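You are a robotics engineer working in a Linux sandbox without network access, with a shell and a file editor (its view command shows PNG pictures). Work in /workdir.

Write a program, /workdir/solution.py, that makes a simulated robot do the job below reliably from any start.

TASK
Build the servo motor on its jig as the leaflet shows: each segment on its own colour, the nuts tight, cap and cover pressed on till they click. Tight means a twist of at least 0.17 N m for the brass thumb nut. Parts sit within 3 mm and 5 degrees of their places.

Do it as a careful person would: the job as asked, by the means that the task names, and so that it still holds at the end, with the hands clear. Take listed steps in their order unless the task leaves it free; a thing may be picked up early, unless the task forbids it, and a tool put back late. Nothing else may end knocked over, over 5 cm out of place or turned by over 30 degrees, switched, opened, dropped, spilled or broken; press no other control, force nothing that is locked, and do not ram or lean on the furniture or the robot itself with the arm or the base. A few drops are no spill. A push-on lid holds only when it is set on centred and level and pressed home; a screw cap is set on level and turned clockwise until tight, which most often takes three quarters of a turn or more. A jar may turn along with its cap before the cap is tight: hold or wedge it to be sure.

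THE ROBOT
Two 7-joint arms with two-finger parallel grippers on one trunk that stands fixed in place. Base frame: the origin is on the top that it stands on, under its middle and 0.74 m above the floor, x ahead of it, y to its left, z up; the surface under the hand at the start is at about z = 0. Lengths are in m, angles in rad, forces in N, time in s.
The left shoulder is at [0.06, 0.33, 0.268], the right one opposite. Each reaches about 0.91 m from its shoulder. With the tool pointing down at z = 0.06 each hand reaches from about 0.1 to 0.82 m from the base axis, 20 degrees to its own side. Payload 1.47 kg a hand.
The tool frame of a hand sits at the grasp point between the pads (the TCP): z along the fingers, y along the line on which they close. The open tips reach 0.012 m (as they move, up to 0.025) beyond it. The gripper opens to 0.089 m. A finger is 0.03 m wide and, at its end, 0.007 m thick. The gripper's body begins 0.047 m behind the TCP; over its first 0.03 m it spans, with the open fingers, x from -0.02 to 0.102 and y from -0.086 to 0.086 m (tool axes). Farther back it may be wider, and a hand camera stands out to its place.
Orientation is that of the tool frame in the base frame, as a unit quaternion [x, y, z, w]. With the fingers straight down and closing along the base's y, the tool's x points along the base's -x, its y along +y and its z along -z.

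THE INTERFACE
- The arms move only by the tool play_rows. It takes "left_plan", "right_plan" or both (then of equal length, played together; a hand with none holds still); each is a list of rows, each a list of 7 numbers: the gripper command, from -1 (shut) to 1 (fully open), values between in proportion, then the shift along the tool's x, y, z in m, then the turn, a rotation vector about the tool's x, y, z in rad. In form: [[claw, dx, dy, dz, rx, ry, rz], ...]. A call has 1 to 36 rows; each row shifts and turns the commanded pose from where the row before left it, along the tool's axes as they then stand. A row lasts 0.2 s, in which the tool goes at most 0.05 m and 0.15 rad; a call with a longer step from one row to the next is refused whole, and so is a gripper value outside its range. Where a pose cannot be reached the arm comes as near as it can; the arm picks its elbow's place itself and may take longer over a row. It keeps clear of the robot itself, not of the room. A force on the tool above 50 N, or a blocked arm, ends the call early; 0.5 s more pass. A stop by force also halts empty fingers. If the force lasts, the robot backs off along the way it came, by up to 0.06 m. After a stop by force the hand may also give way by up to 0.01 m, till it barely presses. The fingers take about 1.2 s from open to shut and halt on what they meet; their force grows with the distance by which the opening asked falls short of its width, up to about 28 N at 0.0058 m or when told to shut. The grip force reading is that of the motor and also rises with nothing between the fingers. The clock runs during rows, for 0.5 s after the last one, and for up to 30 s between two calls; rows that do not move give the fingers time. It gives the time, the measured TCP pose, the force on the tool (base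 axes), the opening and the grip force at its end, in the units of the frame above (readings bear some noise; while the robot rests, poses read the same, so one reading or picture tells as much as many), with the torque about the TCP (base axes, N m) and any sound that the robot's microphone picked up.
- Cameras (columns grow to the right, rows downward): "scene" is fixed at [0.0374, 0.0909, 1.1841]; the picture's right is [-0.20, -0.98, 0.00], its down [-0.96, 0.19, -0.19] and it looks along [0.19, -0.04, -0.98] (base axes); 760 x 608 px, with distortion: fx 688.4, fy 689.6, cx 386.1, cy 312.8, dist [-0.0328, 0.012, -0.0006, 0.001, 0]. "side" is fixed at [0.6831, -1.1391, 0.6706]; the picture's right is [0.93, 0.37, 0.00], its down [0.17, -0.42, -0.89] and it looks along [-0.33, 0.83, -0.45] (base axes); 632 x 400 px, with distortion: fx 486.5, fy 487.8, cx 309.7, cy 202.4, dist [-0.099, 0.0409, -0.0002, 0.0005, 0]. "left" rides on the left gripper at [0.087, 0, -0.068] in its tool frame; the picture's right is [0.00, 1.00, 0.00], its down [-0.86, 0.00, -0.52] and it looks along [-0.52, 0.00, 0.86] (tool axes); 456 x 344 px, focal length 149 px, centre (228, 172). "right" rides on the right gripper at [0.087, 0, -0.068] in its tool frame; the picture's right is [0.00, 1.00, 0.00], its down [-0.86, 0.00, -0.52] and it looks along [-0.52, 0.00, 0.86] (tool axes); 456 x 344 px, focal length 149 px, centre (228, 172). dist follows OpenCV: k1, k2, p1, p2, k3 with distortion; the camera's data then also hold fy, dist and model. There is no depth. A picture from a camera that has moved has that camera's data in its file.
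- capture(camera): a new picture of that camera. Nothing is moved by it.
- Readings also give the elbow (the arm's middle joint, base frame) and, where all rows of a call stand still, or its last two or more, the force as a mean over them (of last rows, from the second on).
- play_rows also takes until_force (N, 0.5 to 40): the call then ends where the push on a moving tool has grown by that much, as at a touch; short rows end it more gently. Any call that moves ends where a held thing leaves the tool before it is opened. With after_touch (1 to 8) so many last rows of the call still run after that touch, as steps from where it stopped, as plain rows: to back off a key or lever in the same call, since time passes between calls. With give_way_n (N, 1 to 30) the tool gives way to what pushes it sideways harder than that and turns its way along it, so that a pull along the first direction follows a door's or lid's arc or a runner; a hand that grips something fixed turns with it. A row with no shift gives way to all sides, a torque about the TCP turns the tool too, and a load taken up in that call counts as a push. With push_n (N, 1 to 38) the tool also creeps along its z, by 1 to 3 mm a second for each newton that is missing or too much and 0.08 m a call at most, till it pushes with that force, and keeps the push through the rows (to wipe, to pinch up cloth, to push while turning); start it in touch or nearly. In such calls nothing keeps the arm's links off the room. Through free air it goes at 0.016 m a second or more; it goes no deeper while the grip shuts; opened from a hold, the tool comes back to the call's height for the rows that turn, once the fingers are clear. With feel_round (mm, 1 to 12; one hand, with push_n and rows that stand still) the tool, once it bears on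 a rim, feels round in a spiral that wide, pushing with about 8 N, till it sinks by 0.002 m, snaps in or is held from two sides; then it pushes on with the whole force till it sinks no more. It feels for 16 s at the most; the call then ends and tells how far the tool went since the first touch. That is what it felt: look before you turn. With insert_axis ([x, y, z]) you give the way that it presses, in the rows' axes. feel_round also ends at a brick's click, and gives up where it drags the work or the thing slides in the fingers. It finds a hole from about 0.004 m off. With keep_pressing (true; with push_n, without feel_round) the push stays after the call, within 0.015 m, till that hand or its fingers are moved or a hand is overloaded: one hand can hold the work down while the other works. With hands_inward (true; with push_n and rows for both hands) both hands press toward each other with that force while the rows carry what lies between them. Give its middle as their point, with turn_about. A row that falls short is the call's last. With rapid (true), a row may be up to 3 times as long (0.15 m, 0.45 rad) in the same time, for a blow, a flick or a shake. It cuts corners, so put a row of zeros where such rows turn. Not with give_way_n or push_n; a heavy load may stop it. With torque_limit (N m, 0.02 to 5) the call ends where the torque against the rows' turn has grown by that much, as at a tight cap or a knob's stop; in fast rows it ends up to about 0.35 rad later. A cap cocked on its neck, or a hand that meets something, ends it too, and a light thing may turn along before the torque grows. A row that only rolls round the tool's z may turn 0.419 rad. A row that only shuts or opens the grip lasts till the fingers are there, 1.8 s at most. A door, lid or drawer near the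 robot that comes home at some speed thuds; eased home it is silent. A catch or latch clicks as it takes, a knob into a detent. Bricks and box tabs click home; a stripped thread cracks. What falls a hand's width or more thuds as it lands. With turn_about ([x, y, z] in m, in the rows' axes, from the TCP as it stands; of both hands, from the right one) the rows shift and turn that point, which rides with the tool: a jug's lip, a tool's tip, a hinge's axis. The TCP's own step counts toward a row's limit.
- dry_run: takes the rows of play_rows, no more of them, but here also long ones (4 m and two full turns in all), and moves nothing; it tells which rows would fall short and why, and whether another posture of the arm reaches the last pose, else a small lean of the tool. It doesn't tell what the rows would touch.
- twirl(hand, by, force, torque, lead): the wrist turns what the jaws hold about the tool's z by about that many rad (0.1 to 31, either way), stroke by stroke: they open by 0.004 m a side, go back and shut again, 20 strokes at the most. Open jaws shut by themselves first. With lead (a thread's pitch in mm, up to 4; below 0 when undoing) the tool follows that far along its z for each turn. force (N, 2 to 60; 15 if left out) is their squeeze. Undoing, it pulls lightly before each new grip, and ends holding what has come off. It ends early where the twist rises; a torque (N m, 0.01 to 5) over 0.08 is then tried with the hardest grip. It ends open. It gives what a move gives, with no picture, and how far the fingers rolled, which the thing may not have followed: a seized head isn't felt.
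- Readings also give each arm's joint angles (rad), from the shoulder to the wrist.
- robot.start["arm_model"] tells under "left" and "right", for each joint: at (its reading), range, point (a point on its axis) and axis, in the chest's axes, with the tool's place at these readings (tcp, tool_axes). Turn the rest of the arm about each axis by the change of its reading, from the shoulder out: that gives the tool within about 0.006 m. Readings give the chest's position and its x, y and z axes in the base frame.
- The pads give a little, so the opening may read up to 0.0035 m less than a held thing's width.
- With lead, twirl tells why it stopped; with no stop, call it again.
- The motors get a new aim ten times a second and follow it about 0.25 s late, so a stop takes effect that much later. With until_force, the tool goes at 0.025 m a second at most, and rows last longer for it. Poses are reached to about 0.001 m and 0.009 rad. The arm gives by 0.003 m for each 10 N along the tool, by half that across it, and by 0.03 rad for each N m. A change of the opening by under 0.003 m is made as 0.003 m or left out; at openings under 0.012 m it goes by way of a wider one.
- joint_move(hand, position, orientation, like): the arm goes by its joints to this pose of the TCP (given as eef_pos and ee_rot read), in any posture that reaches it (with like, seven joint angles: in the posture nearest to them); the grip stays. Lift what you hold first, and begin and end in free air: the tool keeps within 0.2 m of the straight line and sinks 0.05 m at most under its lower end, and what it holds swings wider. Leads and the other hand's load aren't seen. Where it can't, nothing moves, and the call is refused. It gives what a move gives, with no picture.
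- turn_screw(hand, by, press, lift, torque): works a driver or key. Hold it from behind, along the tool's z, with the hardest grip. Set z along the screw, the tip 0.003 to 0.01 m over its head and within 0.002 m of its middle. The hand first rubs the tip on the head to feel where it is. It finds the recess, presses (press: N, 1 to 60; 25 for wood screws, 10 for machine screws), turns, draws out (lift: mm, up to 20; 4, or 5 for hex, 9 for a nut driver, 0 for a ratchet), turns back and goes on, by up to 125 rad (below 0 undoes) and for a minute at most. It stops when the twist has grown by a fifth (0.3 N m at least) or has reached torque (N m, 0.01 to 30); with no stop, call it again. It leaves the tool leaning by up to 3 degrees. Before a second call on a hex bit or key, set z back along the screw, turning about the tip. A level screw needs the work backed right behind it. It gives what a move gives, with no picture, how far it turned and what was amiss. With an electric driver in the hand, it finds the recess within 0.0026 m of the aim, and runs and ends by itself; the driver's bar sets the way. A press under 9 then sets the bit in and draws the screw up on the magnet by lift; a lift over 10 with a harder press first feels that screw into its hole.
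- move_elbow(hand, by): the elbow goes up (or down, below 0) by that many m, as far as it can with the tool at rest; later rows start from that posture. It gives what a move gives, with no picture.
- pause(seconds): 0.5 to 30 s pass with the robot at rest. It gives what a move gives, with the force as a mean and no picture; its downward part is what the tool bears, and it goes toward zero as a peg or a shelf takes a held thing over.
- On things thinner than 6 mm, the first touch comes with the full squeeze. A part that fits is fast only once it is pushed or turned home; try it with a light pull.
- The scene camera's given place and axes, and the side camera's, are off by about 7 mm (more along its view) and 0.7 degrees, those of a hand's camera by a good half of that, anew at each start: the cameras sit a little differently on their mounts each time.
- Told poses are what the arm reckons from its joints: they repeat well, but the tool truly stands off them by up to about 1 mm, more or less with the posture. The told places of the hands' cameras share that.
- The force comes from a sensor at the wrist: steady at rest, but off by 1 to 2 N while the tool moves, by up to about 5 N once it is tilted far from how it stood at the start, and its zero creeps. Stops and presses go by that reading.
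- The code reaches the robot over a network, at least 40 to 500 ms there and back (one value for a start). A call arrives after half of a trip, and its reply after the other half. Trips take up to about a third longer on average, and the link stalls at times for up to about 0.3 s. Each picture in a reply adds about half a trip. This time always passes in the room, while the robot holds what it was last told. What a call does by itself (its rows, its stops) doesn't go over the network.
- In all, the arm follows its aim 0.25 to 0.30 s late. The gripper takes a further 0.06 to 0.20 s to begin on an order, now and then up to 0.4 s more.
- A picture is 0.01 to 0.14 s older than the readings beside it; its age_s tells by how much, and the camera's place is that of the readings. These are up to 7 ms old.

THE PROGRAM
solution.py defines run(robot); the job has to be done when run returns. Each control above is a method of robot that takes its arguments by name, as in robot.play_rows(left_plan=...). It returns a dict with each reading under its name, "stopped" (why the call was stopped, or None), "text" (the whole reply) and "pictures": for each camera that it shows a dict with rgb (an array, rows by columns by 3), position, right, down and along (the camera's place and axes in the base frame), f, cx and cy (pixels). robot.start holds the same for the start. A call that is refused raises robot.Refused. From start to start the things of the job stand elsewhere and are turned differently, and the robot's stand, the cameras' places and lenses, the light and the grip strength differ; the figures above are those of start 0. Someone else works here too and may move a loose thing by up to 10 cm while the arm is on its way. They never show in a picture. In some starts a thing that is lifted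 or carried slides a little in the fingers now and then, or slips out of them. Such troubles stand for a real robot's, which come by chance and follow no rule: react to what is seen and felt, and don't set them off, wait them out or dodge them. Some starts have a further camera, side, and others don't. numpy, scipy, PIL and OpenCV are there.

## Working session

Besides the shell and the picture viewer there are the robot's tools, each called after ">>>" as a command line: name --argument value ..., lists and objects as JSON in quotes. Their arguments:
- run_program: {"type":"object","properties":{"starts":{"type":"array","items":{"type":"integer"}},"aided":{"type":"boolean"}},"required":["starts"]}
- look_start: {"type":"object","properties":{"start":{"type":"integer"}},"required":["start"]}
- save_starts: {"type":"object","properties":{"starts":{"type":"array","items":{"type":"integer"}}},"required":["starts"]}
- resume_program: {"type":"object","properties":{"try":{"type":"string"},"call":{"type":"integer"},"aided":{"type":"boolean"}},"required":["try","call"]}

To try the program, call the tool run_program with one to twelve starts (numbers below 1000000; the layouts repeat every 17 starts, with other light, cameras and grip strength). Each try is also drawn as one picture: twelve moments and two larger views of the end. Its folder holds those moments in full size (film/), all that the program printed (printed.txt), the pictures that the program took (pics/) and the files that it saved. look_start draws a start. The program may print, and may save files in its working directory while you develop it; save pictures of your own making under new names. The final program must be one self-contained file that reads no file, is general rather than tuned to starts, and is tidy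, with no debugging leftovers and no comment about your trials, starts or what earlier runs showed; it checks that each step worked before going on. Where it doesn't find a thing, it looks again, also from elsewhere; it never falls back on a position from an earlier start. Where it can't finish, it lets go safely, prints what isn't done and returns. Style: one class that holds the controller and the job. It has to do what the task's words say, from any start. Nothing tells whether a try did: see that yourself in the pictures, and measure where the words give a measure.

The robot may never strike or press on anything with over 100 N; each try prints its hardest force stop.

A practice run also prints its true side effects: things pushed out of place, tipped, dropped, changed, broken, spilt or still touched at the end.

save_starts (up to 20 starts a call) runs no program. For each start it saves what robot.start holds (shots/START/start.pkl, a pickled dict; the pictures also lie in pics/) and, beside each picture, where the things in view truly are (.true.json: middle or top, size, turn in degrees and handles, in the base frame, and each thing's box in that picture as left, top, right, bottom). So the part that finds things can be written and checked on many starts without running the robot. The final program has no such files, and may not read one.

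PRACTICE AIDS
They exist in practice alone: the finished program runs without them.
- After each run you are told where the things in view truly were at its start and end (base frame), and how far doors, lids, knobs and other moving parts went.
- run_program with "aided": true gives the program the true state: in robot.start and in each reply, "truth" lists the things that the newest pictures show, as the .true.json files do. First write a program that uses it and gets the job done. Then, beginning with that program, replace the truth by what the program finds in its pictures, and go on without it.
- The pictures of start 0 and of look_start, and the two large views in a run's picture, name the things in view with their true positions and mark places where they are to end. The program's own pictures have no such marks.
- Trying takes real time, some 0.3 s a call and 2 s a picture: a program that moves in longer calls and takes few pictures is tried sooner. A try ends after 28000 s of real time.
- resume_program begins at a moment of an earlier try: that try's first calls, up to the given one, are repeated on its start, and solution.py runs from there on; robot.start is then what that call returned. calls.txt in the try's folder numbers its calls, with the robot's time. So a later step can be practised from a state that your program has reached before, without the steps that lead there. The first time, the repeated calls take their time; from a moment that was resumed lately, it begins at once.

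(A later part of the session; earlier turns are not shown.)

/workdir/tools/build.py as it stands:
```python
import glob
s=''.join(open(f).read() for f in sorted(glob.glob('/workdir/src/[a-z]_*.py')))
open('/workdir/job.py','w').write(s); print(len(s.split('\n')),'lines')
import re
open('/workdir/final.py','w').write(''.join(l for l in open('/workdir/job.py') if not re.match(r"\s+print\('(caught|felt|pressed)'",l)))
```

View /workdir/v/a.png

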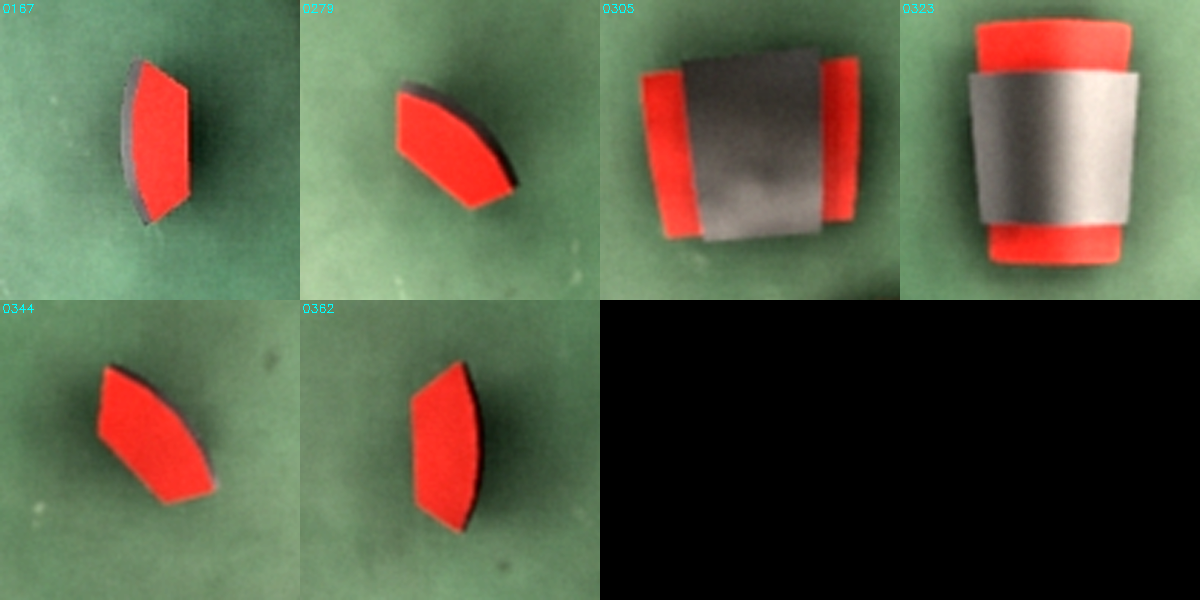

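View /workdir/runs/051_start2050/film.png

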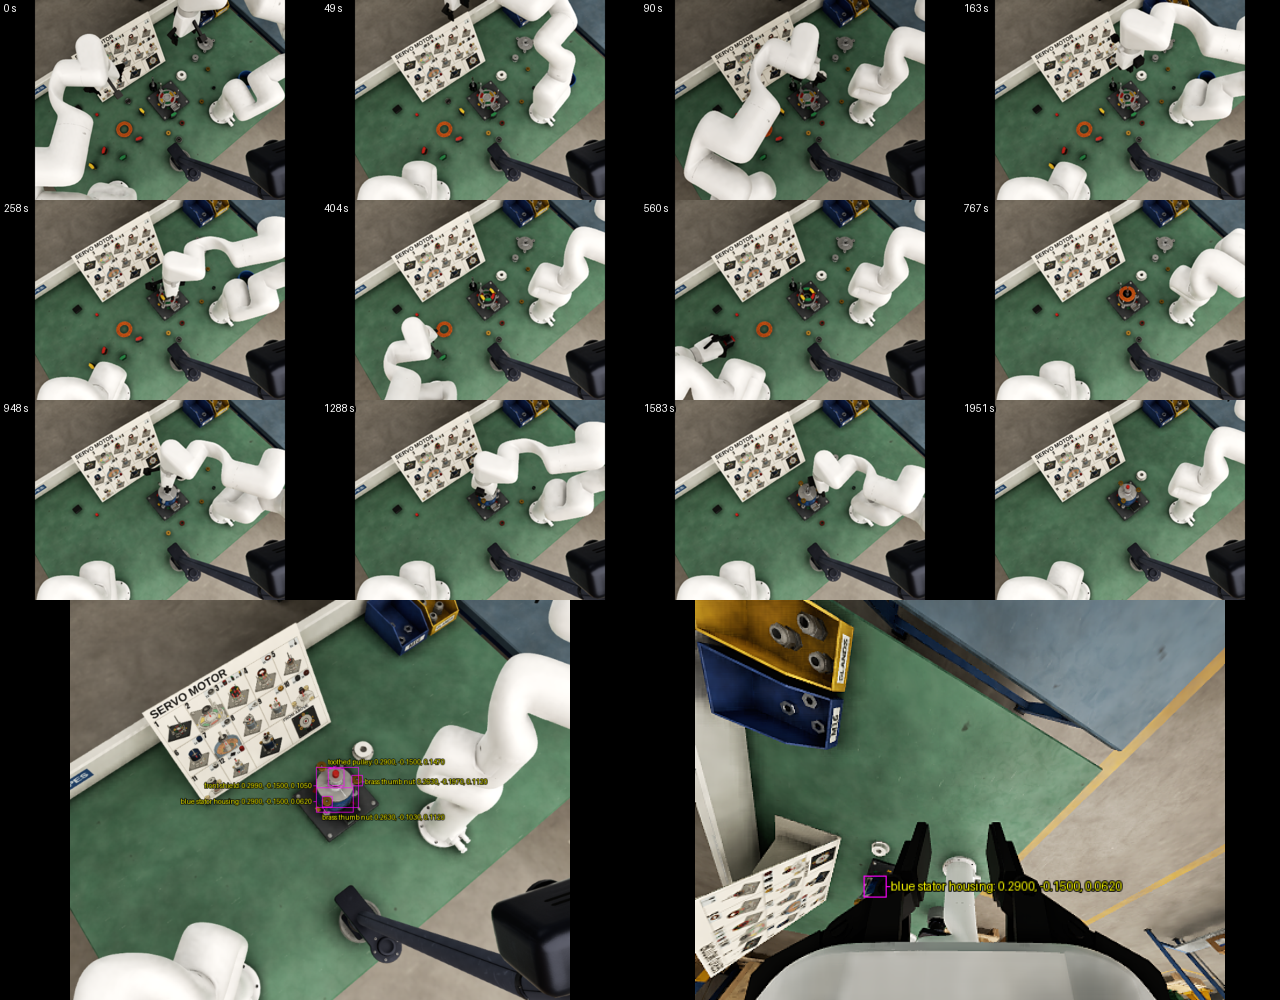

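```bash
cd /workdir && cp -r src src_v5 && python3 tools/build.py && wc -l final.py && sed -n 1,420p final.py
```

```text
1588 lines
1583 final.py
"""Builds the servo motor on its jig, working from the two hand cameras and the wrist force sensors."""
import itertools
from types import SimpleNamespace as Record

import cv2
import numpy as np
from scipy.ndimage import maximum_filter
from scipy.optimize import least_squares
from scipy.sparse import csr_matrix
from scipy.sparse.csgraph import dijkstra
from scipy.spatial.transform import Rotation

MM = 0.001
DEG = np.pi / 180


# ---------------------------------------------------------------- geometry

def ramp(x, zero, one):
    return np.clip((x - zero) / (one - zero), 0, 1)


def wrap(angle):
    return (angle + np.pi) % (2 * np.pi) - np.pi


def heading(angle):
    return np.array([np.cos(angle), np.sin(angle)])


def heading3(angle):
    return np.r_[heading(angle), 0]


def norm(vector):
    return float(np.linalg.norm(vector))


def eased(length):
    """Shares of a way that is so many full rows long, one to a row, with a gentle start and end."""
    rows = np.arange(int(length + 2.6) if length > 0.4 else 1)
    steps = np.minimum(np.minimum(rows, rows[::-1]) + 1, 2.5)
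    return steps.cumsum() / steps.sum()


def circle(radius, z, count=24, centre=(0, 0)):
    """Points of a level circle given in mm, as rows of x, y, z (m) and the outward normal."""
    normal = heading(np.arange(count) * 2 * np.pi / count).T
    return np.c_[(radius * normal + centre) * MM, np.full(count, z * MM), normal]


def polygon(corners, z, step):
    """The same for an anticlockwise polygon, with a point about every `step` mm."""
    corners, rows = np.array(corners, float), []
    for a, b in zip(corners, np.roll(corners, -1, 0)):
        count = max(1, round(norm(b - a) / step))
        along = (b - a) / norm(b - a)
        for share in (np.arange(count) + 1) / (count + 1):
            rows.append([*(a + share * (b - a)) * MM, z * MM, along[1], -along[0]])
    return np.array(rows)


def box(x0, x1, y0, y1, z, step):
    return polygon([(x0, y0), (x1, y0), (x1, y1), (x0, y1)], z, step)


def placed(points, poses):
    """Model points as they stand at one pose (x, y, yaw) or at each of an array of poses."""
    x, y, yaw = np.moveaxis(np.asarray(poses, float), -1, 0)[..., None]
    c, s = np.cos(yaw), np.sin(yaw)
    px, py, pz, nx, ny = points.T
    return np.stack([x + c * px - s * py, y + s * px + c * py, pz + 0 * x, c * nx - s * ny, s * nx + c * ny], -1)


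def around(points, angles):
    return np.vstack([placed(points, (0, 0, angle)) for angle in angles])


# ---------------------------------------------------------------- the things

RODS = np.array([0, 120, 240]) * DEG
POCKETS = (30 + 60 * np.arange(6)) * DEG
COLOURS = ('red', 'yellow', 'green')
SEGMENT_CAP = [(-9, -11), (0.6, -17), (4.2, -8.5), (5, 0), (4.2, 8.5), (0.6, 17), (-9, 11)]
SEGMENT_CORE = [(-9, -11.5), (3.5, -20), (7.7, -10.5), (9, 0), (7.7, 10.5), (3.5, 20), (-9, 11.5)]


def shape(outline, marks, blocks, count=1, period=0, rims=None, middle=None, lying=None):
    """A thing's outline, its coloured marks and the blocks (x, y, half sizes, corner radius, top; mm) it fills.

    It looks the same after a turn by its period, and after any turn where that is 0. Its walls reach as far
    below the height `middle` as the outline lies above it. `lying` is its shape once it has fallen on its side.
    """
    blocks = np.array(blocks, float) * MM
    return Record(outline=outline, marks=marks, blocks=blocks, count=count, period=period, lying=lying,
                  rims=outline if rims is None else rims, middle=outline[0, 2] / 2 if middle is None else middle * MM,
                  top=blocks[:, 5].max(), radius=float(np.hypot(*outline[:, :2].T).max()), girth=norm(blocks[0, 2:4]) + blocks[0, 4])


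def face(z, *radii):
    return np.vstack([circle(radius, z, 12) for radius in radii])


def roller(x0, x1, radius, middle, share=1):
    """The outline of a cylinder that lies along x with its axis at the height `middle`, or so much of its upper side."""
    points = box(x0, x1, -share * radius, share * radius, middle, max(2.5, radius / 4))
    points[:, 2] += np.sqrt(np.maximum((radius * MM) ** 2 - points[:, 1] ** 2, 0))
    return points


def disc(radius, height, colour, marked, count=1, side=None, period=np.pi):
    half = height / 2
    lying = shape(roller(-half, half, radius, radius), [(side or colour, roller(-half / 2, half / 2, radius, radius, 0.5))],
                  [(0, 0, half, radius, 0, 2 * radius)], period=period, middle=radius)
    return shape(circle(radius, height), [(colour, face(height, *marked))], [(0, 0, 0, 0, radius, height)], count,
                 rims=circle(radius, height, 48), lying=lying)


def segment(colour):
    side = np.array([(-25.5, -17), (-17.5, -17), (-17.5, -20), (17.5, -20), (17.5, -17), (25.5, -17)])
    ends = around(box(20.5, 22.5, -9, 9, 14, 5), (0, np.pi))
    lying = shape(polygon(np.vstack([side, -side]), 11, 4), [(colour, ends), ('solid', box(-10, 10, -8, 8, 17, 5))],
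                  [(0, 0, 25.5, 20, 0, 18)], period=np.pi, middle=9)
    return shape(polygon(SEGMENT_CORE, 46, 5), [(colour, polygon(np.array(SEGMENT_CAP) * (0.5, 0.7) - (1, 0), 51, 4))],
                 [(0, 0, 5, 16, 4, 51)], count=2, period=2 * np.pi, rims=polygon(SEGMENT_CAP, 51, 2), lying=lying)


def rotor():
    neck = roller(24, 66, 6, 21)
    lying = shape(np.vstack([roller(-18, 18, 21, 21), neck[neck[:, 3] == 0][::2]]),
                  [('dark', roller(-9, 9, 21, 21, 0.5)), ('solid', box(26, 104, -1, 1, 26, 8))],
                  [(0, 0, 18, 21, 0, 42), (41, 0, 69, 6, 0, 27)], period=2 * np.pi, middle=21)
    shaft = np.vstack([circle(0, z, 1) for z in range(69, 140, 10)])
    return shape(circle(21, 45), [('dark', face(45, 13, 17)), ('solid', shaft)],
                 [(0, 0, 0, 0, 21, 47), (0, 0, 0, 0, 7, 95), (0, 0, 0, 0, 4, 139)], rims=circle(21, 45, 48), lying=lying)


def nut():
    model = disc(12, 14, 'brass', (6, 9), count=3, period=2 * np.pi)
    body, collar = roller(-3, 7, 12, 12), roller(-7, -3, 6.5, 12)
    model.lying.outline = model.lying.rims = np.vstack([body[(body[:, 0] > -2 * MM) | (abs(body[:, 1]) > 6.5 * MM)], collar[collar[:, 0] < -4 * MM]])
    return model


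def cover():
    lying = shape(box(-7, 7, -20, 20, 34, 4), [('dark', box(-3, 3, -14, 14, 34, 5))], [(0, 0, 7, 20, 0, 34)], period=2 * np.pi)
    return shape(box(-17, 17, -20, 20, 14, 4), [('dark', np.vstack([box(-11, 11, -14, 14, 14, 7), face(14, 4)]))],
                 [(0, 0, 17, 20, 0, 14)], period=np.pi, lying=lying)


SHAPES = {
    'bearing': disc(15.5, 10, 'steel', (8, 11, 14), count=2, side='solid'),
    **{colour + ' segment': segment(colour) for colour in COLOURS},
    'ring': disc(40, 10, 'orange', (27, 31, 35), period=2 * np.pi),
    'rotor': rotor(),
    'housing': disc(46, 68, 'blue', (43, 44)),
    'shield': shape(np.vstack([around(circle(46, 12, 48)[3:14], RODS), around(circle(8, 12, 12, (54, 0))[[0, 1, 2, 3, 9, 10, 11]], RODS)]),
                    [('light', face(13, 28, 40)), ('light', around(circle(5, 12, 6, (53, 0)), RODS))],
                    [(0, 0, 0, 0, 46, 13), (0, 0, 0, 0, 20, 27)] + [(*54 * heading(rod), 0, 0, 9, 13) for rod in RODS], period=2 * np.pi / 3),
    'nut': nut(),
    'seal': disc(13, 10, 'brown', (9, 10.5)),
    'spacer': disc(9, 10, 'dark', (3, 6)),
    'pulley': disc(17.4, 22, 'light', (8, 11, 14), side='solid'),
    'cover': cover(),
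    'cap': disc(7.8, 14, 'red', (2, 4), period=2 * np.pi),
    'stand': shape(circle(26, 14), [('light', face(22, 12, 18))], [(0, 0, 0, 0, 29, 26)]),
}
UNDERSIDES = {'cap': (face(14, 1, 2), face(14, 5.2), 0.8), 'ring': (face(10, 25, 30), face(10, 27.5), 1.09),
              'nut': (face(14, 6.8, 7.1), face(14, 5.2, 5.6), 0.95), 'cover': (box(-13.5, 13.5, -16.5, 16.5, 14, 3), face(14, 4, 8), 0.78)}
JIG = shape(box(-88, 72, -85, 85, 12, 14),
            [('dark', np.vstack([box(-60, 50, -76, 76, 12, 20), box(40, 64, -60, 60, 12, 30)])),
             ('light', np.vstack([circle(43, 30), circle(19, 33, 12)])),
             ('light', box(-82, -52.5, -17.7, 17.7, 36, 8)),
             ('vivid', around(np.vstack([circle(2, 12, 3, (54, 0)), circle(2, 28, 3, (31, 0))]), POCKETS))],
            [(-8, 0, 80, 85, 0, 12), (0, 0, 0, 0, 46, 30), (-67, -5, 16, 24, 0, 34)]
            + [(x, y, 0, 0, 6, 19) for x in (-76.4, 60.3) for y in (-73.4, 73.4)]
            + [(*54 * heading(rod), 0, 0, 4, 117) for rod in RODS], period=2 * np.pi)
JIG_TABS = around(box(49, 59, -7.2, 7.2, 12, 3.5), POCKETS)
JIG_RIMS = np.vstack([box(-88, 72, -85, 85, 12, 11), box(-83.2, -51.3, -18.9, 18.9, 36, 6), circle(46, 28, 48)]
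                     + [circle(5.8, 13, 10, (x, y)) for x in (-76.4, 60.3) for y in (-73.4, 73.4)])


# ---------------------------------------------------------------- pictures

CELL = 3 * MM
CORNER = np.array([-0.3, -1.11])
CELLS = (420, 740)
TALLEST = 0.3
GRID = CORNER + CELL * np.moveaxis(np.indices(CELLS), 0, -1)
LEVELS = np.arange(1, 16) * TALLEST / 15
MAT = np.array([75, 120, 92], 'f4')


def make_view(picture, mount):
    """A picture in colours that are measured against the mat round about, with its camera."""
    rgb = picture['rgb'].astype('f4')
    r, g, b = rgb.transpose(2, 0, 1)
    greenish = (g > 1.15 * r) & (g > 1.04 * b) & (g > 35)
    usual = np.median(rgb[greenish], 0) if greenish.sum() > 500 else MAT
    ratio = cv2.GaussianBlur(rgb, (0, 0), 0.8) / usual
    level = ratio.mean(2)
    mat = (np.ptp(ratio, axis=2) < 0.13 * level) & (level > 0.45) & (level < 1.7)
    mat = cv2.erode(mat.astype('f4'), np.ones((3, 3)))[..., None]
    local = (cv2.GaussianBlur(mat * rgb, (0, 0), 9) + 0.03 * usual) / (cv2.GaussianBlur(mat, (0, 0), 9)[..., None] + 0.03)
    rows, columns = np.indices(level.shape)
    axes = np.array([picture['right'], picture['down'], picture['along']], float)
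    rays = np.dstack([columns - picture['cx'], rows - picture['cy'], np.full(level.shape, picture['f'])]) @ axes
    steepness = np.clip(-rays[..., 2] / np.linalg.norm(rays, axis=2), 0, 1)
    clear_of_fingers = rows < 1.13 * picture['cy'] + 60 * ramp(abs(columns - picture['cx']), 100, 190)
    return Record(rgb=rgb / local.astype('f4') * MAT, raw=rgb / usual * MAT, mount=mount, axes=axes, masks={},
                  position=np.array(picture['position']), f=picture['f'], centre=np.array([picture['cx'], picture['cy']]),
                  weight=(steepness ** 4 * clear_of_fingers).astype('f4'))


def likeness(rgb, name):
    """From 0 to 1: how much each of these colours is like the named one."""
    r, g, b = np.moveaxis(rgb, -1, 0)
    total = r + g + b + 30
    u, v, level = (r - g) / total, (b - (r + g) / 2) / total, (r + g + b) / MAT.sum()
    tint = np.hypot(u + 0.157 * level / (level + 0.105), v + 0.017)
    if name == 'mat':
        return ramp(tint, 0.13, 0.04) * ramp(level, 0.4, 0.8) * ramp(level, 1.7, 1.25)
    if name == 'solid':
        return 1 - likeness(rgb, 'mat')
    grey = ramp(np.hypot(u + 0.02, v), 0.14, 0.08)
    if name == 'steel':
        return grey * np.maximum(ramp(tint, 0.03, 0.08), ramp(level, 0.7, 0.4))
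    if name == 'light':
        return grey * ramp(level, 0.95, 1.4)
    if name == 'dark':
        return ramp(level, 0.95, 0.6) * ramp(np.hypot(u + 0.05, v), 0.18, 0.1) * ramp(tint + 0.25 * (1 - level), 0.06, 0.15)
    if name == 'blue':
        return ramp(v, 0.06, 0.2)
    if name == 'green':
        return ramp(u, -0.19, -0.3) * ramp(level, 0.3, 0.55)
    if name == 'vivid':
        return np.max([likeness(rgb, colour) for colour in COLOURS], 0)
    hue, strength = np.arctan2(-v, u + 0.05) / DEG, np.hypot(u + 0.05, v)
    low, high, least = {'red': (10, 38, 0.3), 'brown': (10, 45, 0.17), 'orange': (38, 58, 0.28),
                        'brass': (56, 100, 0.17), 'yellow': (58, 95, 0.24)}[name]
    return ramp(hue, low - 8, low) * ramp(hue, high + 8, high) * ramp(strength, 0.5 * least, least)


def mask(view, colour):
    """The likeness of a whole view to a colour, from 0 to 255."""
    if colour not in view.masks:
        view.masks[colour] = np.round(255 * likeness(view.rgb, colour)).astype('u1')
    return view.masks[colour]


def colour_at(view, colour, pixels):
    return sample(mask(view, colour), pixels) / 255


def seen_from(views, foot):
    """The views as they would be if a surface at this height were the bench."""
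    return [Record(**{**vars(view), 'position': view.position - (0, 0, foot)}) for view in views]


def camera_matrix(view, mount=None):
    """The 3 by 4 projection of a view, set right by what is known of the camera's mount."""
    mount = view.mount if mount is None else mount
    lens = np.array([[view.f, 0, view.centre[0]], [0, view.f, view.centre[1]], [0, 0, 1]])
    return lens @ Rotation.from_rotvec(mount[3:]).as_matrix() @ np.c_[view.axes, -view.axes @ view.position - mount[:3]]


def project(view, points, mount=None):
    matrix = camera_matrix(view, mount)
    image = points[..., :3] @ matrix[:, :3].T + matrix[:, 3]
    return image[..., :2] / np.maximum(image[..., 2:], 1e-3)


def sample(image, pixels, method=cv2.INTER_LINEAR):
    grid = np.clip(pixels, -99, 9999).reshape(-1, pixels.shape[-2], 2).astype('f4')
    return cv2.remap(image, grid, None, method).reshape(pixels.shape[:-1] + image.shape[2:])


def from_above(view, image, z):
    """An image of this view laid on the map of the bench, as if all of it lay at the height z."""
    plane = np.array([[0, CELL, CORNER[0]], [CELL, 0, CORNER[1]], [0, 0, z], [0, 0, 1]])
    return cv2.warpPerspective(image, camera_matrix(view) @ plane, CELLS[::-1], flags=cv2.INTER_LINEAR | cv2.WARP_INVERSE_MAP)


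def cell_of(xy):
    return np.clip(np.round((xy[..., :2] - CORNER) / CELL).astype(int), 0, np.array(CELLS) - 1)


def mosaic(views, colour, z):
    total, weights = np.zeros(CELLS, 'f4'), 1e-3
    for view in views:
        weight = view.weight / float(view.position[2]) ** 2
        total = total + from_above(view, mask(view, colour) * weight / 255, z)
        weights = weights + from_above(view, weight, z)
    return (total / (weights + 0.05)).astype('f4')


def ring_mean(image, inner, outer):
    reach = int(outer / CELL) + 1
    distance = CELL * np.hypot(*np.mgrid[-reach:reach + 1, -reach:reach + 1])
    kernel = ramp(distance, inner - CELL, inner) * ramp(distance, outer + CELL, outer)
    return np.maximum(cv2.filter2D(image, -1, (kernel / kernel.sum()).astype('f4')), 0)


def silhouette(view, points, middle):
    """Outline points as the camera sees them against the ground: those that face it lie at the foot of their wall."""
    facing = ((view.position[:2] - points[..., :2]) * points[..., 3:]).sum(-1) > 0
    points = points.copy()
    points[..., 2] += 2 * facing * (middle - points[..., 2])
    return points


def match(views, model, poses, cluttered=False):
    """From 0 to 1 for each pose: how well the views show this thing there, against the mat or, if cluttered, against anything."""
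    scores, weights = [], []
    outline = placed(model.outline, poses)
    for view in views:
        distance = norm(view.position - np.r_[poses[:, :2].mean(0), 0])
        weight = sample(view.weight, project(view, outline[len(poses) // 2])).mean() / distance ** 2
        if weight < 0.05:
            continue
        edge = silhouette(view, outline, model.middle)
        step = np.dstack([edge[..., 3:], 0 * edge[..., :1]]) * max(2 * MM, 1.4 * distance / view.f)
        outside, inside = project(view, edge[..., :3] + step), project(view, edge[..., :3] - step)
        contrast = colour_at(view, 'mat', outside) - colour_at(view, 'mat', inside)
        if cluttered:
            change = np.linalg.norm(np.log((sample(view.rgb, outside) + 25) / (sample(view.rgb, inside) + 25)), axis=-1)
            contrast = np.maximum(contrast, 0.7 * ramp(change, 0.2, 0.7) * colour_at(view, 'solid', inside))
        colours = [colour_at(view, colour, project(view, placed(points, poses))).mean(-1) for colour, points in model.marks]
        scores.append(np.clip(contrast, 0, 1).mean(-1) * np.prod(colours, 0) ** (1 / len(colours)))
        weights.append(weight)
    if not scores:
        return np.zeros(len(poses))
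    scores = np.array(scores)
    weights = np.array(weights)[:, None] * (0.25 + scores)
    return (weights * scores).sum(0) / weights.sum(0)


def settle(views, model, xy, cluttered=False):
    """The best matching pose near a place, and its score."""
    yaws = np.arange(0, model.period, min(15 * DEG, 10 * MM / model.radius)) if model.period else np.zeros(1)
    pose, step = np.r_[xy, 0], max(2 * MM, model.radius / 20)
    for _ in range(3):
        shifts = step * np.arange(-2, 3)
        poses = pose + np.array(list(itertools.product(shifts, shifts, yaws)))
        scores = match(views, model, poses, cluttered)
        pose, step = poses[scores.argmax()], step / 2
        yaws = step / model.radius * np.arange(-2, 3) * 2 if model.period else yaws
    return pose, float(scores.max())


def sightings(views, model, allowed, most=8, cluttered=False):
    """Likely places of a thing within the allowed cells, as (score, pose), the best first."""
    colour, points = model.marks[0]
    radii = np.hypot(*points[:, :2].T)
    inner = radii.min() if radii.min() > 20 * MM else 0
    outer = min(model.radius, 1.4 * model.girth) + 4 * MM
    coloured = mosaic(views, colour, points[0, 2]) * (allowed | cluttered).astype('f4')
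    promise = (ring_mean(coloured, inner, radii.max()) - 0.7 * ring_mean(coloured, outer, outer + 5 * MM)) * allowed
    if not cluttered:
        promise *= ring_mean(mosaic(views, 'mat', 0), outer, outer + 12 * MM) ** 0.7
    peaks = np.argwhere((promise == maximum_filter(promise, 7)) & (promise > 0.02))
    peaks = peaks[np.argsort(-promise[tuple(peaks.T)])[:most]]
    found = [settle(views, model, CORNER + CELL * peak, cluttered)[::-1] for peak in peaks]
    return sorted(found, key=lambda sighting: -sighting[0])


def attitudes(kind, fallen):
    """The shapes in which a part may be found: standing, and also on its side if it may have fallen."""
    return [SHAPES[kind]] + [SHAPES[kind].lying] * bool(fallen and SHAPES[kind].lying)


def spot(views, kind, allowed, foot=0, fallen=False):
    """All that might be a part of this kind in the allowed cells of a surface at this height."""
    return [Record(kind=kind, model=model, pose=pose, foot=foot, score=score * (0.7 if foot else 1),
                   lost=False, fallen=fallen, inverted=False, snags=0, seen_by=None, job=None)
            for model in attitudes(kind, fallen)
            for score, pose in sightings(seen_from(views, foot), model, allowed, 4 + 2 * SHAPES[kind].count, foot > 0)]


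def overlap(first, second):
    return (norm(first.pose[:2] - second.pose[:2]) < 0.6 * (first.model.girth + second.model.girth) + 5 * MM
            and (first.kind == second.kind or abs(first.foot - second.foot) < 20 * MM))


def recognise(spotted, wanted):
    """The best of what was spotted, as many of each kind as are wanted; each place goes to its best match."""
    things = []
    for thing in sorted(spotted, key=lambda thing: -thing.score):
        if sum(other.kind == thing.kind for other in things) < wanted[thing.kind] and not any(overlap(thing, other) for other in things):
            things.append(thing)
    return things


def shows_underside(view, part):
    """Whether a part that has a top and a bottom lies upside down, told by the shading of its face."""
    if part.kind not in UNDERSIDES or part.model is not SHAPES[part.kind]:
        return False
    first, second, ratio = UNDERSIDES[part.kind]
    first, second = (sample(view.raw, project(view, placed(points, part.pose))[None]).mean() for points in (first, second))
    return first < ratio * second


def carve(views):
    """For each cell the lowest height at which some view sees through to the mat."""
    heights = np.full(CELLS, TALLEST, 'f4')
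    mats = [cv2.erode(np.uint8(255) * (mask(view, 'mat') > 100) * (view.weight > 0), np.ones((3, 3))) for view in views]
    for z in np.arange(TALLEST, -MM, -10 * MM):
        for view, mat in zip(views, mats):
            if view.position[2] > z + 30 * MM:
                heights[from_above(view, mat, z) > 127] = max(z, 0)
    return heights


def edges_in(view, points, mount, reach):
    """For outline points: whether an edge shows within `reach` pixels, where it is, and its normal."""
    normals = np.c_[points[:, 3:], np.zeros(len(points))] * 0.1 * MM
    pixels = project(view, points, mount)
    along = project(view, points[:, :3] + np.cross([0, 0, 1], normals), mount) - pixels
    across = along[:, ::-1] * (1, -1) / (np.linalg.norm(along, axis=1, keepdims=True) + 1e-12)
    across *= np.sign(((project(view, points[:, :3] + normals, mount) - pixels) * across).sum(1, keepdims=True))
```

```bash
cd /workdir && sed -n 420,800p final.py
```

```text
    across *= np.sign(((project(view, points[:, :3] + normals, mount) - pixels) * across).sum(1, keepdims=True))
    steps = np.arange(-reach - 1, reach + 2.1, 0.25)
    line = sample(view.raw, pixels[:, None] + steps[:, None] * across[:, None], cv2.INTER_CUBIC)
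    change = np.linalg.norm(line - line[:, -3:].mean(1, keepdims=True), axis=2)
    slope, steps = (change[:, :-6] - change[:, 6:]), steps[3:-3]
    outermost = slope / (1 + (change[:, 6:] / 25) ** 2)
    best = (outermost * np.exp(-0.5 * (steps / reach) ** 2)).argmax(1)
    near = slope * (abs(steps - steps[best, None] + 0.25) < 1.3)
    near = np.clip(near - 0.6 * near.max(1, keepdims=True), 1e-6, None)
    offset = (near * steps).sum(1) / near.sum(1)
    seen = (slope.max(1) > 12) & (abs(offset) < reach) & (sample(view.weight, pixels[None])[0] > 0.02)
    return seen, pixels + offset[:, None] * across, across


def fit_edges(views, rims, pose, spread, reaches, flats=np.zeros((0, 5)), swell=0):
    """Fits a thing's pose (3 numbers) and the camera's mount (6) to its edges, each within its spread.

    Rims are top edges of walls and count only where the wall is hidden; all edges may lie out or in by about
    `swell` pixels. Returns the nine numbers, that offset, and the share of the edge points that agree with them.
    """
    model = np.vstack([rims, flats])
    start = np.r_[pose, views[0].mount, 0]
    spread = np.r_[spread, np.zeros(9 - len(spread)), swell]
    free = spread > 0

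    def state(change):
        numbers = start.copy()
        numbers[free] += change * spread[free]
        return numbers

    def misfit(change):
        numbers = state(change)
        points = placed(model, numbers[:3])
        return np.concatenate([((project(view, points[seen], numbers[3:9]) - pixels) * across).sum(1) + numbers[9]
                               for view, seen, pixels, across in found] + [0.5 * change])

    change = np.zeros(free.sum())
    for reach in reaches:
        numbers, found, expected = state(change), [], 0
        points = placed(model, numbers[:3])
        for view in views:
            seen, pixels, across = edges_in(view, points, numbers[3:9], reach)
            towards = view.position - points[:, :3]
            shown = ((towards[:, :2] * points[:, 3:]).sum(1) < 0.08 * towards[:, 2]) | (np.arange(len(model)) >= len(rims))
            expected += (shown & (sample(view.weight, pixels[None])[0] > 0.02)).sum()
            seen &= shown
            found.append((view, seen, pixels[seen], across[seen]))
        change = least_squares(misfit, change, loss='cauchy', f_scale=max(0.4, reach / 4), max_nfev=10).x
    return state(change), float((abs(misfit(change)[:-len(change)]) < 0.8).sum() / max(expected, 1))


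# ---------------------------------------------------------------- the hand and its grips

SIDES = {'left': 1, 'right': -1}
WIDE = 88.8 * MM
FINGER = (7, 8, 14, 20, 29, 46), (0, 10, 13, 30, 45, 60)
CAMERA = np.array([87, 0, -68]) * MM
WRIST_LENGTH, WRIST_OFFSET = 0.2468, 0.076
UPPER_ARM, FOREARM = (0.0525, 0.293), (0.0775, 0.3425)
UP = np.array([0, 0, 1.0])
MOST_ROWS = 36
POSTS = 3
CARRY_GAP = 14 * MM
TOUCHED, LOOSENED = 'as was asked', 'left the tool'
ANY_YAW = np.arange(24) * 15 * DEG
SURVEY = ((0.3, 1.3), (0.5, 1.05), (0.3, 0.45), (0.55, 0.4), (0.55, -0.2), (0.3, -0.35), (0.55, -0.75), (0.28, -1.15))


def others(parts, part):
    return [other for other in parts if other is not part]


def cheapest(ways):
    return min(filter(None, ways), key=lambda way: way.cost, default=None)


def turn(vector):
    return cv2.Rodrigues(np.asarray(vector, float))[0]


def turn_between(first, second):
    """The rotation vector, in the first frame's axes, that takes it to the second."""
    return Rotation.from_matrix(first.T @ second).as_rotvec()


def pointing_down(yaw, tilt=0):
    """Tool axes with the camera looking towards `yaw`; a tilt leans the hand's body away from the camera."""
    return turn(UP * yaw) @ np.diag([-1.0, 1, -1]) @ turn([0, tilt, 0])


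def yaw_of(axes):
    return np.arctan2(-axes[0, 1], axes[1, 1])


def tip_depth(width):
    """How far the fingertips reach beyond the TCP at this opening."""
    return np.sqrt(0.055 ** 2 - (0.035465 - (WIDE - width) / 2) ** 2) - 0.030


def patch(x0, x1, half_y, z0, z1):
    """Points on a strip of the hand's underside (mm, tool axes) that slopes from z0 at x0 to z1 at x1."""
    along = np.linspace((x0, z0), (x1, z1), int(abs(x1 - x0) / 7) + 2)
    return np.array([(x, y, z) for x, z in along for y in np.linspace(-half_y, half_y, int(half_y / 3.5) + 2)]) * MM


BODY = np.vstack([patch(-22, 22, 50, -47, -47), patch(-32, -32, 50, -90, -90), patch(32, 32, 50, -90, -90),
                  patch(73, 102, 15, -52, -52), patch(30, 73, 6, -105, -66), patch(-56, -30, 16, -79, -79),
                  circle(56, -150, 24)[:, :3], circle(110, -195, 24)[:, :3]])


def hand_points(width):
    """Points on the underside of the fingers and of the palm, camera, plug and wrist, in tool axes."""
    fingers = [(x * MM, side * (width / 2 + out * MM), tip_depth(width) - MM * np.interp(out, *FINGER))
               for out in np.arange(0, 47, 3.5) for x in range(-15, 16, 5) for side in (-1, 1) if out < 25 or abs(x) <= 10]
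    return np.vstack([fingers, BODY])


def grip(width, tips, yaw=0, tilt=0, at=(0, 0), shift=0, cost=0):
    """A way to hold a part (mm): where the TCP is and how the tool stands, in the part's own frame."""
    axes = pointing_down(yaw, tilt)
    middle = np.r_[at + shift * heading(yaw), max(tips, 1.5 + 15 * abs(np.sin(tilt)))] * MM
    return Record(width=width * MM, axes=axes, position=middle - axes[:, 2] * tip_depth(width * MM),
                  cost=cost + 5 * abs(tilt) + 0.15 * abs(shift), then=None)


def grips_across(width, tips, yaws=(0,), tilts=(0, -0.2, 0.2, -0.35), shifts=(0, 5, -5, 10, -10), at=(0, 0)):
    return [grip(width, tips, yaw, tilt, at, shift) for yaw in yaws for tilt in tilts for shift in shifts if not (tilt and shift)]


def segment_grips(before, after, rod_side):
    """Grips on a segment that keep the inner finger off the neighbours that already stand beside its pocket."""
    yaws = (np.pi / 2, -np.pi / 2)
    if not (before and after):
        return [grip(18, 31, yaw, tilt, (0, 4.5 * (before - after))) for yaw in yaws for tilt in (0,)]
    lean = 26 * DEG
    return [grip(14, 44.2 + 15 * np.sin(lean), yaw, -rod_side * np.sign(yaw) * lean, (-2, rod_side * (15 * np.cos(lean) - 5.5)), cost=-2)
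            for yaw in yaws]


def bench_grips(part):
    """All the ways to hold a part that is only being moved about the bench."""
    kind, tilts, both_ways = part.kind, (0, -0.2, 0.2, -0.35, 0.35, -0.5), np.array([-90, 90]) * DEG
    if part.model is not SHAPES[kind]:
        half, radius, _, top = part.model.blocks[0, 2:] / MM
        across = grips_across(2 * radius, max(top / 2 - 8, 2), (0, np.pi), tilts, (0, 5, -5)) * (kind != 'housing')
        return across + grips_across(2 * half, max(top - 18, 2), both_ways, tilts, (0,)) * (kind != 'rotor')
    if kind.endswith('segment'):
        return (grips_across(18, 31, both_ways, tilts, (0, 5, -5)) + grips_across(14, 44.5, both_ways, (0,), (0, 5, -5), (-2, 0))
                + [grip(40, 28, yaw, tilt, (3.5, 0), cost=4) for yaw in (0, np.pi) for tilt in tilts])
    if kind == 'cover':
        return grips_across(40, 4, (0, np.pi), tilts) + grips_across(34, 4, both_ways, tilts)
    if kind == 'housing':
        return grips_across(7, 50, (0,), tilts, (0,), (0, 43.3)) + grips_across(7, 50, (0,), tilts, (0,), (0, -43.3))
    if kind == 'shield':
        return grips_across(38.7, 17, ANY_YAW[:8], tilts[:4], (0,))
    return grips_across(12, 78, (0,), tilts, (0,)) if kind == 'rotor' else grips_across(2 * part.model.radius / MM, 3, (0,), tilts)


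def tipping_grips(part):
    """Slanting grips by which a part is tipped a quarter turn, x axis upward: off its side onto its foot, or off its head onto its side.

    Each also tells the shape that the part has then, and what the grip has become.
    """
    standing, lying = SHAPES[part.kind], SHAPES[part.kind].lying
    shapes = [(lying, lying.middle), (standing, 29 * MM if part.kind == 'rotor' else standing.top / 2)]
    (_, middle), (model, middle_after) = shapes if part.model is lying else shapes[::-1]
    if part.kind == 'housing':
        holds = [grip(8.5, 36, 0, 55 * DEG, (20, side * 43.3)) for side in (-1, 1)]
    elif part.kind == 'rotor':
        holds = [grip(42, 15, 0, 49 * DEG, (-1, 0))]
    else:
        holds = [grip(2 * lying.blocks[0, 3] / MM, middle / MM - 6, yaw, tilt * DEG, (-10 if part.kind.endswith('segment') else -7, 0))
                 for yaw, tilt in ((0, 55), (np.pi, -35))[:1 + (part.model is lying)]]
    tip = turn([0, -np.pi / 2, 0])
    for hold in holds:
        position, axes = tip @ (hold.position - UP * middle) + UP * middle_after, tip @ hold.axes
        lowest = (position + hand_points(hold.width) @ axes.T)[:, 2].min()
        hold.model, hold.then = model, Record(width=hold.width, axes=axes, position=position + UP * max(0, 1.5 * MM - lowest))
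    return holds


def dragging_grips(part):
    """The ways to set the closed fingertips on top of a loose part."""
    *_, radius, top = part.model.blocks[0] / MM
    return [grip(0, top, yaw, tilt, aside * heading(yaw + np.pi / 2), shift, 0.1 * abs(aside))
            for yaw in ANY_YAW for aside in ((radius - 8, 8 - radius) if radius > 30 else (0, 6, -6)) for tilt, shift in ((0, 0), (0, 9), (0, -9), (-0.3, 0), (0.3, 0))]


def turns_of(model):
    """The turns after which a shape is the same."""
    return np.arange(0, 2 * np.pi - 0.01, model.period) if model.period else ANY_YAW


def hold_pose(hold, pose, foot=0):
    """The tool's position and axes for a grip on a part at this pose (x, y, yaw) with its foot at this height."""
    about = turn(UP * pose[2])
    return np.r_[pose[:2], foot] + about @ hold.position, about @ hold.axes


def blocks_at(model, pose, foot=0):
    """A thing's blocks where it stands, as rows of x, y, half sizes, corner radius, top and yaw."""
    blocks = model.blocks
    return np.c_[pose[:2] + blocks[:, :2] @ turn(UP * pose[2])[:2, :2].T, blocks[:, 2:5], blocks[:, 5] + foot, np.full(len(blocks), pose[2])]


def gaps_beside(blocks, points):
    """The level distance from each point to each block."""
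    (x, y, half_x, half_y, radius, _, yaw), points = blocks.T.astype('f4'), points.astype('f4')
    dx, dy = points[..., :1] - x, points[..., 1:2] - y
    along, across = abs(dx * np.cos(yaw) + dy * np.sin(yaw)) - half_x, abs(dy * np.cos(yaw) - dx * np.sin(yaw)) - half_y
    return np.hypot(np.maximum(along, 0), np.maximum(across, 0)) + np.minimum(np.maximum(along, across), 0) - radius


def tops_near(blocks, places, reach):
    """For each place the height of the tallest block within this level distance."""
    tops = np.zeros(places.shape[:-1])
    for block in blocks:
        tops = np.maximum(tops, (gaps_beside(block[None], places)[..., 0] < reach) * block[5])
    return tops


def cheapest_path(costs, start, goal):
    """The cells from start to goal through a grid of costs over x, y and yaw, the last of which goes round."""
    index, links = np.arange(costs.size).reshape(costs.shape), []
    for move in itertools.product((0, 1), (-1, 0, 1), (-1, 0, 1)):
        if move > (0, 0, 0):
            inner = np.s_[move[0]:, max(move[1], 0):costs.shape[1] + min(move[1], 0)]
            ends = index[inner].ravel(), np.roll(index, move, (0, 1, 2))[inner].ravel()
            links.append((norm(move) * (costs.flat[ends[0]] + costs.flat[ends[1]]), *ends))
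    weights, *ends = np.hstack(links)
    graph = csr_matrix((weights, np.array(ends, int)), (costs.size, costs.size))
    onward = dijkstra(graph, directed=False, indices=index[tuple(goal)], return_predecessors=True)[1]
    path = [index[tuple(start)]]
    while onward[path[-1]] >= 0:
        path.append(onward[path[-1]])
    return np.transpose(np.unravel_index(path, costs.shape))


def step(kind, grips, touches, foot, entry, at=(0, 0), yaws=ANY_YAW, release=None, clicks=False, probes=None):
    """One part's way onto the jig (mm, jig frame).

    Its foot may first meet the jig at `entry` and ends at `foot`; where the hand cannot take it that far, it is let go
    at `release`. `touches` are the ways to set the fingertips on its top once it is there. A large part that is caught
    is tried at its `probes` (shifts and turns); a small one feels its way in.
    """
    return Record(kind=kind, grips=grips, touches=touches, foot=foot * MM, entry=entry * MM, at=np.array(at) * MM, yaws=yaws,
                  release=(release or foot) * MM, clicks=clicks, probes=probes)


def near_rods(*degrees):
    return (RODS[:, None] + np.array(degrees) * DEG).ravel()


NEAR = np.c_[circle(1.1, 0, 6)[[0, 3, 1, 4, 2, 5], 1::-1], np.zeros(6)]
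PROBES = np.vstack([NEAR, np.c_[circle(2.1, 0, 10)[[0, 5, 1, 6, 9, 4, 2, 7, 8, 3], 1::-1], np.zeros(10)]])
TURNING_PROBES = np.vstack([[(0, 0, DEG), (0, 0, -DEG)], NEAR, NEAR + (0, 0, DEG), NEAR - (0, 0, DEG), PROBES[6:]])
FIRST_BEARING = step('bearing', grips_across(32, 5, shifts=(0, 4, -4)), [grip(0, 10)], 28, 34, yaws=near_rods(165, 180, 195), release=30)
UP_TO_NUTS = [
    step('ring', grips_across(80, 2, shifts=(0,)), [grip(52, 10)], 75, 79, yaws=near_rods(0, 60), probes=PROBES),
    step('rotor', grips_across(12, 78, shifts=(0,)), [grip(0, 139)], 29, 85, probes=PROBES),
    step('housing', grips_across(7, 51, (0, np.pi), (0,), (0,), (0, 43.3)), [grip(0, 68, yaw, at=(0, 43.3)) for yaw in (np.pi / 2, -np.pi / 2)],
         28, 85, yaws=near_rods(-50, -30, -10), release=63, probes=PROBES),
    step('bearing', grips_across(32, 2), [grip(19, 10)], 92, 168, release=98),
    step('shield', grips_across(38.7, 17, ANY_YAW[:8], shifts=(0,)), grips_across(28, 27, ANY_YAW[:8], (0,), (0,)), 92, 168,
         yaws=RODS, probes=TURNING_PROBES),
    *(step('nut', grips_across(24, 5.5, shifts=(0, 4, -4)), [grip(0, 14)], 106.5, 117, 54 * heading(rod),
           rod + np.array([0, 20, -20, 180, 200, 160]) * DEG, release=111.5) for rod in RODS),
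]
AFTER_NUTS = [
    step('seal', grips_across(26, 4), [grip(16, 10)], 114, 168, release=120.5),
    step('spacer', grips_across(18, 3), [grip(12, 10)], 126, 168),
    step('pulley', grips_across(34.8, 8), [grip(19, 22)], 136, 168),
    step('cover', [grip(40, 5, tilt=-0.2), grip(40, 5, shift=-10)], [grip(0, 14, shift=-11)], 33.6, 40, (-67.3, 0), (0,), clicks=True),
    step('cap', grips_across(15.6, 5), [grip(0, 14)], 160, 168, clicks=True),
]


class ServoBuilder:
    """Finds the jig and the parts, and builds the motor step by step."""

    def __init__(self, robot):
        self.robot = robot
        self.now = robot.start
        chest = np.array(robot.start['chest position'])
        self.arms = {}
        for hand in SIDES:
            model = {name: np.array(value, float) for name, value in robot.start['arm_model'][hand].items()}
            self.arms[hand] = Record(at=model['at'], limits=model['range'], points=model['point'] + chest, axes=model['axis'],
                                     tcp=model['tcp'] + chest, tool=model['tool_axes'].T, shoulder=model['point'][1] + chest)
        self.aims = {hand: self.pose(hand) for hand in SIDES}
        self.opening = {hand: WIDE for hand in SIDES}
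        self.mounts = {hand: np.zeros(6) for hand in SIDES}
        self.jig = {}
        self.colours = []
        self.loose = []
        self.built = []
        self.tight = False
        self.clicked = False
        self.misses = []
        self.mishaps = []
        self.target = None
        self.held = None
        self.active = None
        self.room = None

    # ------------------------------------------------------------ readings and plain moves

    def pose(self, hand):
        return np.array(self.now[hand + '_eef_pos']), Rotation.from_quat(self.now[hand + '_ee_rot']).as_matrix()

    def height(self, hand):
        return self.now[hand + '_eef_pos'][2]

    def width(self, hand):
        return self.now[hand + '_grip_width']

    def note(self, hand, reply, aim=None):
        """Takes in the reply to a move towards an aim; gives why it stopped, and raises if the part in the hand is gone."""
        self.now, stopped = reply, reply['stopped'] or ''
        self.clicked |= 'snap' in reply['text'] or 'click' in reply['text']
        if aim is None or stopped and TOUCHED not in stopped:
            aim = self.pose(hand)
        elif stopped:
            start, way = self.aims[hand][0], aim[0] - self.aims[hand][0]
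            aim = start + way * ((self.pose(hand)[0] - start) @ way) / (way @ way + 1e-12), aim[1]
        self.aims[hand] = aim
        if LOOSENED in stopped:
            self.now = self.robot.pause(seconds=1.5)
        if self.held and self.width(hand) < max(self.opening[hand] + 0.4 * MM, self.held.grip.width - 5 * MM):
            held, self.held = self.held, None
            position, axes = self.pose(hand)
            held.part.pose = np.r_[(position - axes @ held.grip.axes.T @ held.grip.position)[:2], 0]
            held.part.lost, held.part.fallen, held.part.foot = True, True, position[2] - held.grip.position[2]
            self.loose.append(held.part)
            raise RuntimeError(f'the {held.part.kind} slipped out of the fingers')
        return stopped

    def follow(self, hand, poses, **options):
        """Takes the tool through poses, one to a row; each row makes up for the rounding of the last."""
        claw, (position, axes), rows = float(np.clip(2 * self.opening[hand] / WIDE - 1, -1, 1)), self.aims[hand], []
        for point, frame in poses:
            row = np.round(np.r_[(point - position) @ axes, turn_between(axes, frame)], 4)
            rows.append([claw, *row.tolist()])
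            position, axes = position + axes @ row[:3], axes @ turn(row[3:])
        reply = self.robot.play_rows(**{hand + '_plan': rows}, **options)
        return self.note(hand, reply, None if 'push_n' in options or 'out of reach' in reply['text'] else (position, axes))

    def glide(self, hand, position, axes=None, pace=30 * MM, **options):
        """A straight move at so much a row; gives why it stopped, if it did."""
        goal = self.aims[hand][1] if axes is None else axes
        for _ in range(8):
            here, stand = self.aims[hand]
            roll = turn_between(stand, goal)
            length = max(norm(position - here) / pace, norm(roll) / 0.12)
            shares = eased(length) if pace > 10 * MM else np.linspace(0, 1, int(length) + 2)[1:]
            poses = [(here + share * (position - here), stand @ turn(share * roll)) for share in shares[:MOST_ROWS]]
            stopped = self.follow(hand, poses, **options)
            if LOOSENED not in stopped and (stopped or len(shares) <= MOST_ROWS):
                break
        return stopped

    def set_opening(self, hand, width):
        self.opening[hand] = min(width, WIDE)
        self.glide(hand, *self.aims[hand])
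        return self.width(hand)

    def move(self, hand, position, axes=None):
        """A straight move through free air; tells whether the arm reached its end."""
        stopped = self.glide(hand, position, axes)
        if stopped:
            raise RuntimeError(f'the {hand} arm was stopped: {stopped}')
        return norm(self.pose(hand)[0] - position) < 4 * MM

    def lower(self, hand, z, force=4, pace=2 * MM):
        """Straight down to this height; tells whether it met something on the way."""
        here = self.aims[hand][0]
        return z < here[2] - 0.2 * MM and bool(self.glide(hand, np.r_[here[:2], z], pace=pace, until_force=force))

    # ------------------------------------------------------------ the arms' reach

    def forward(self, hand, joints):
```

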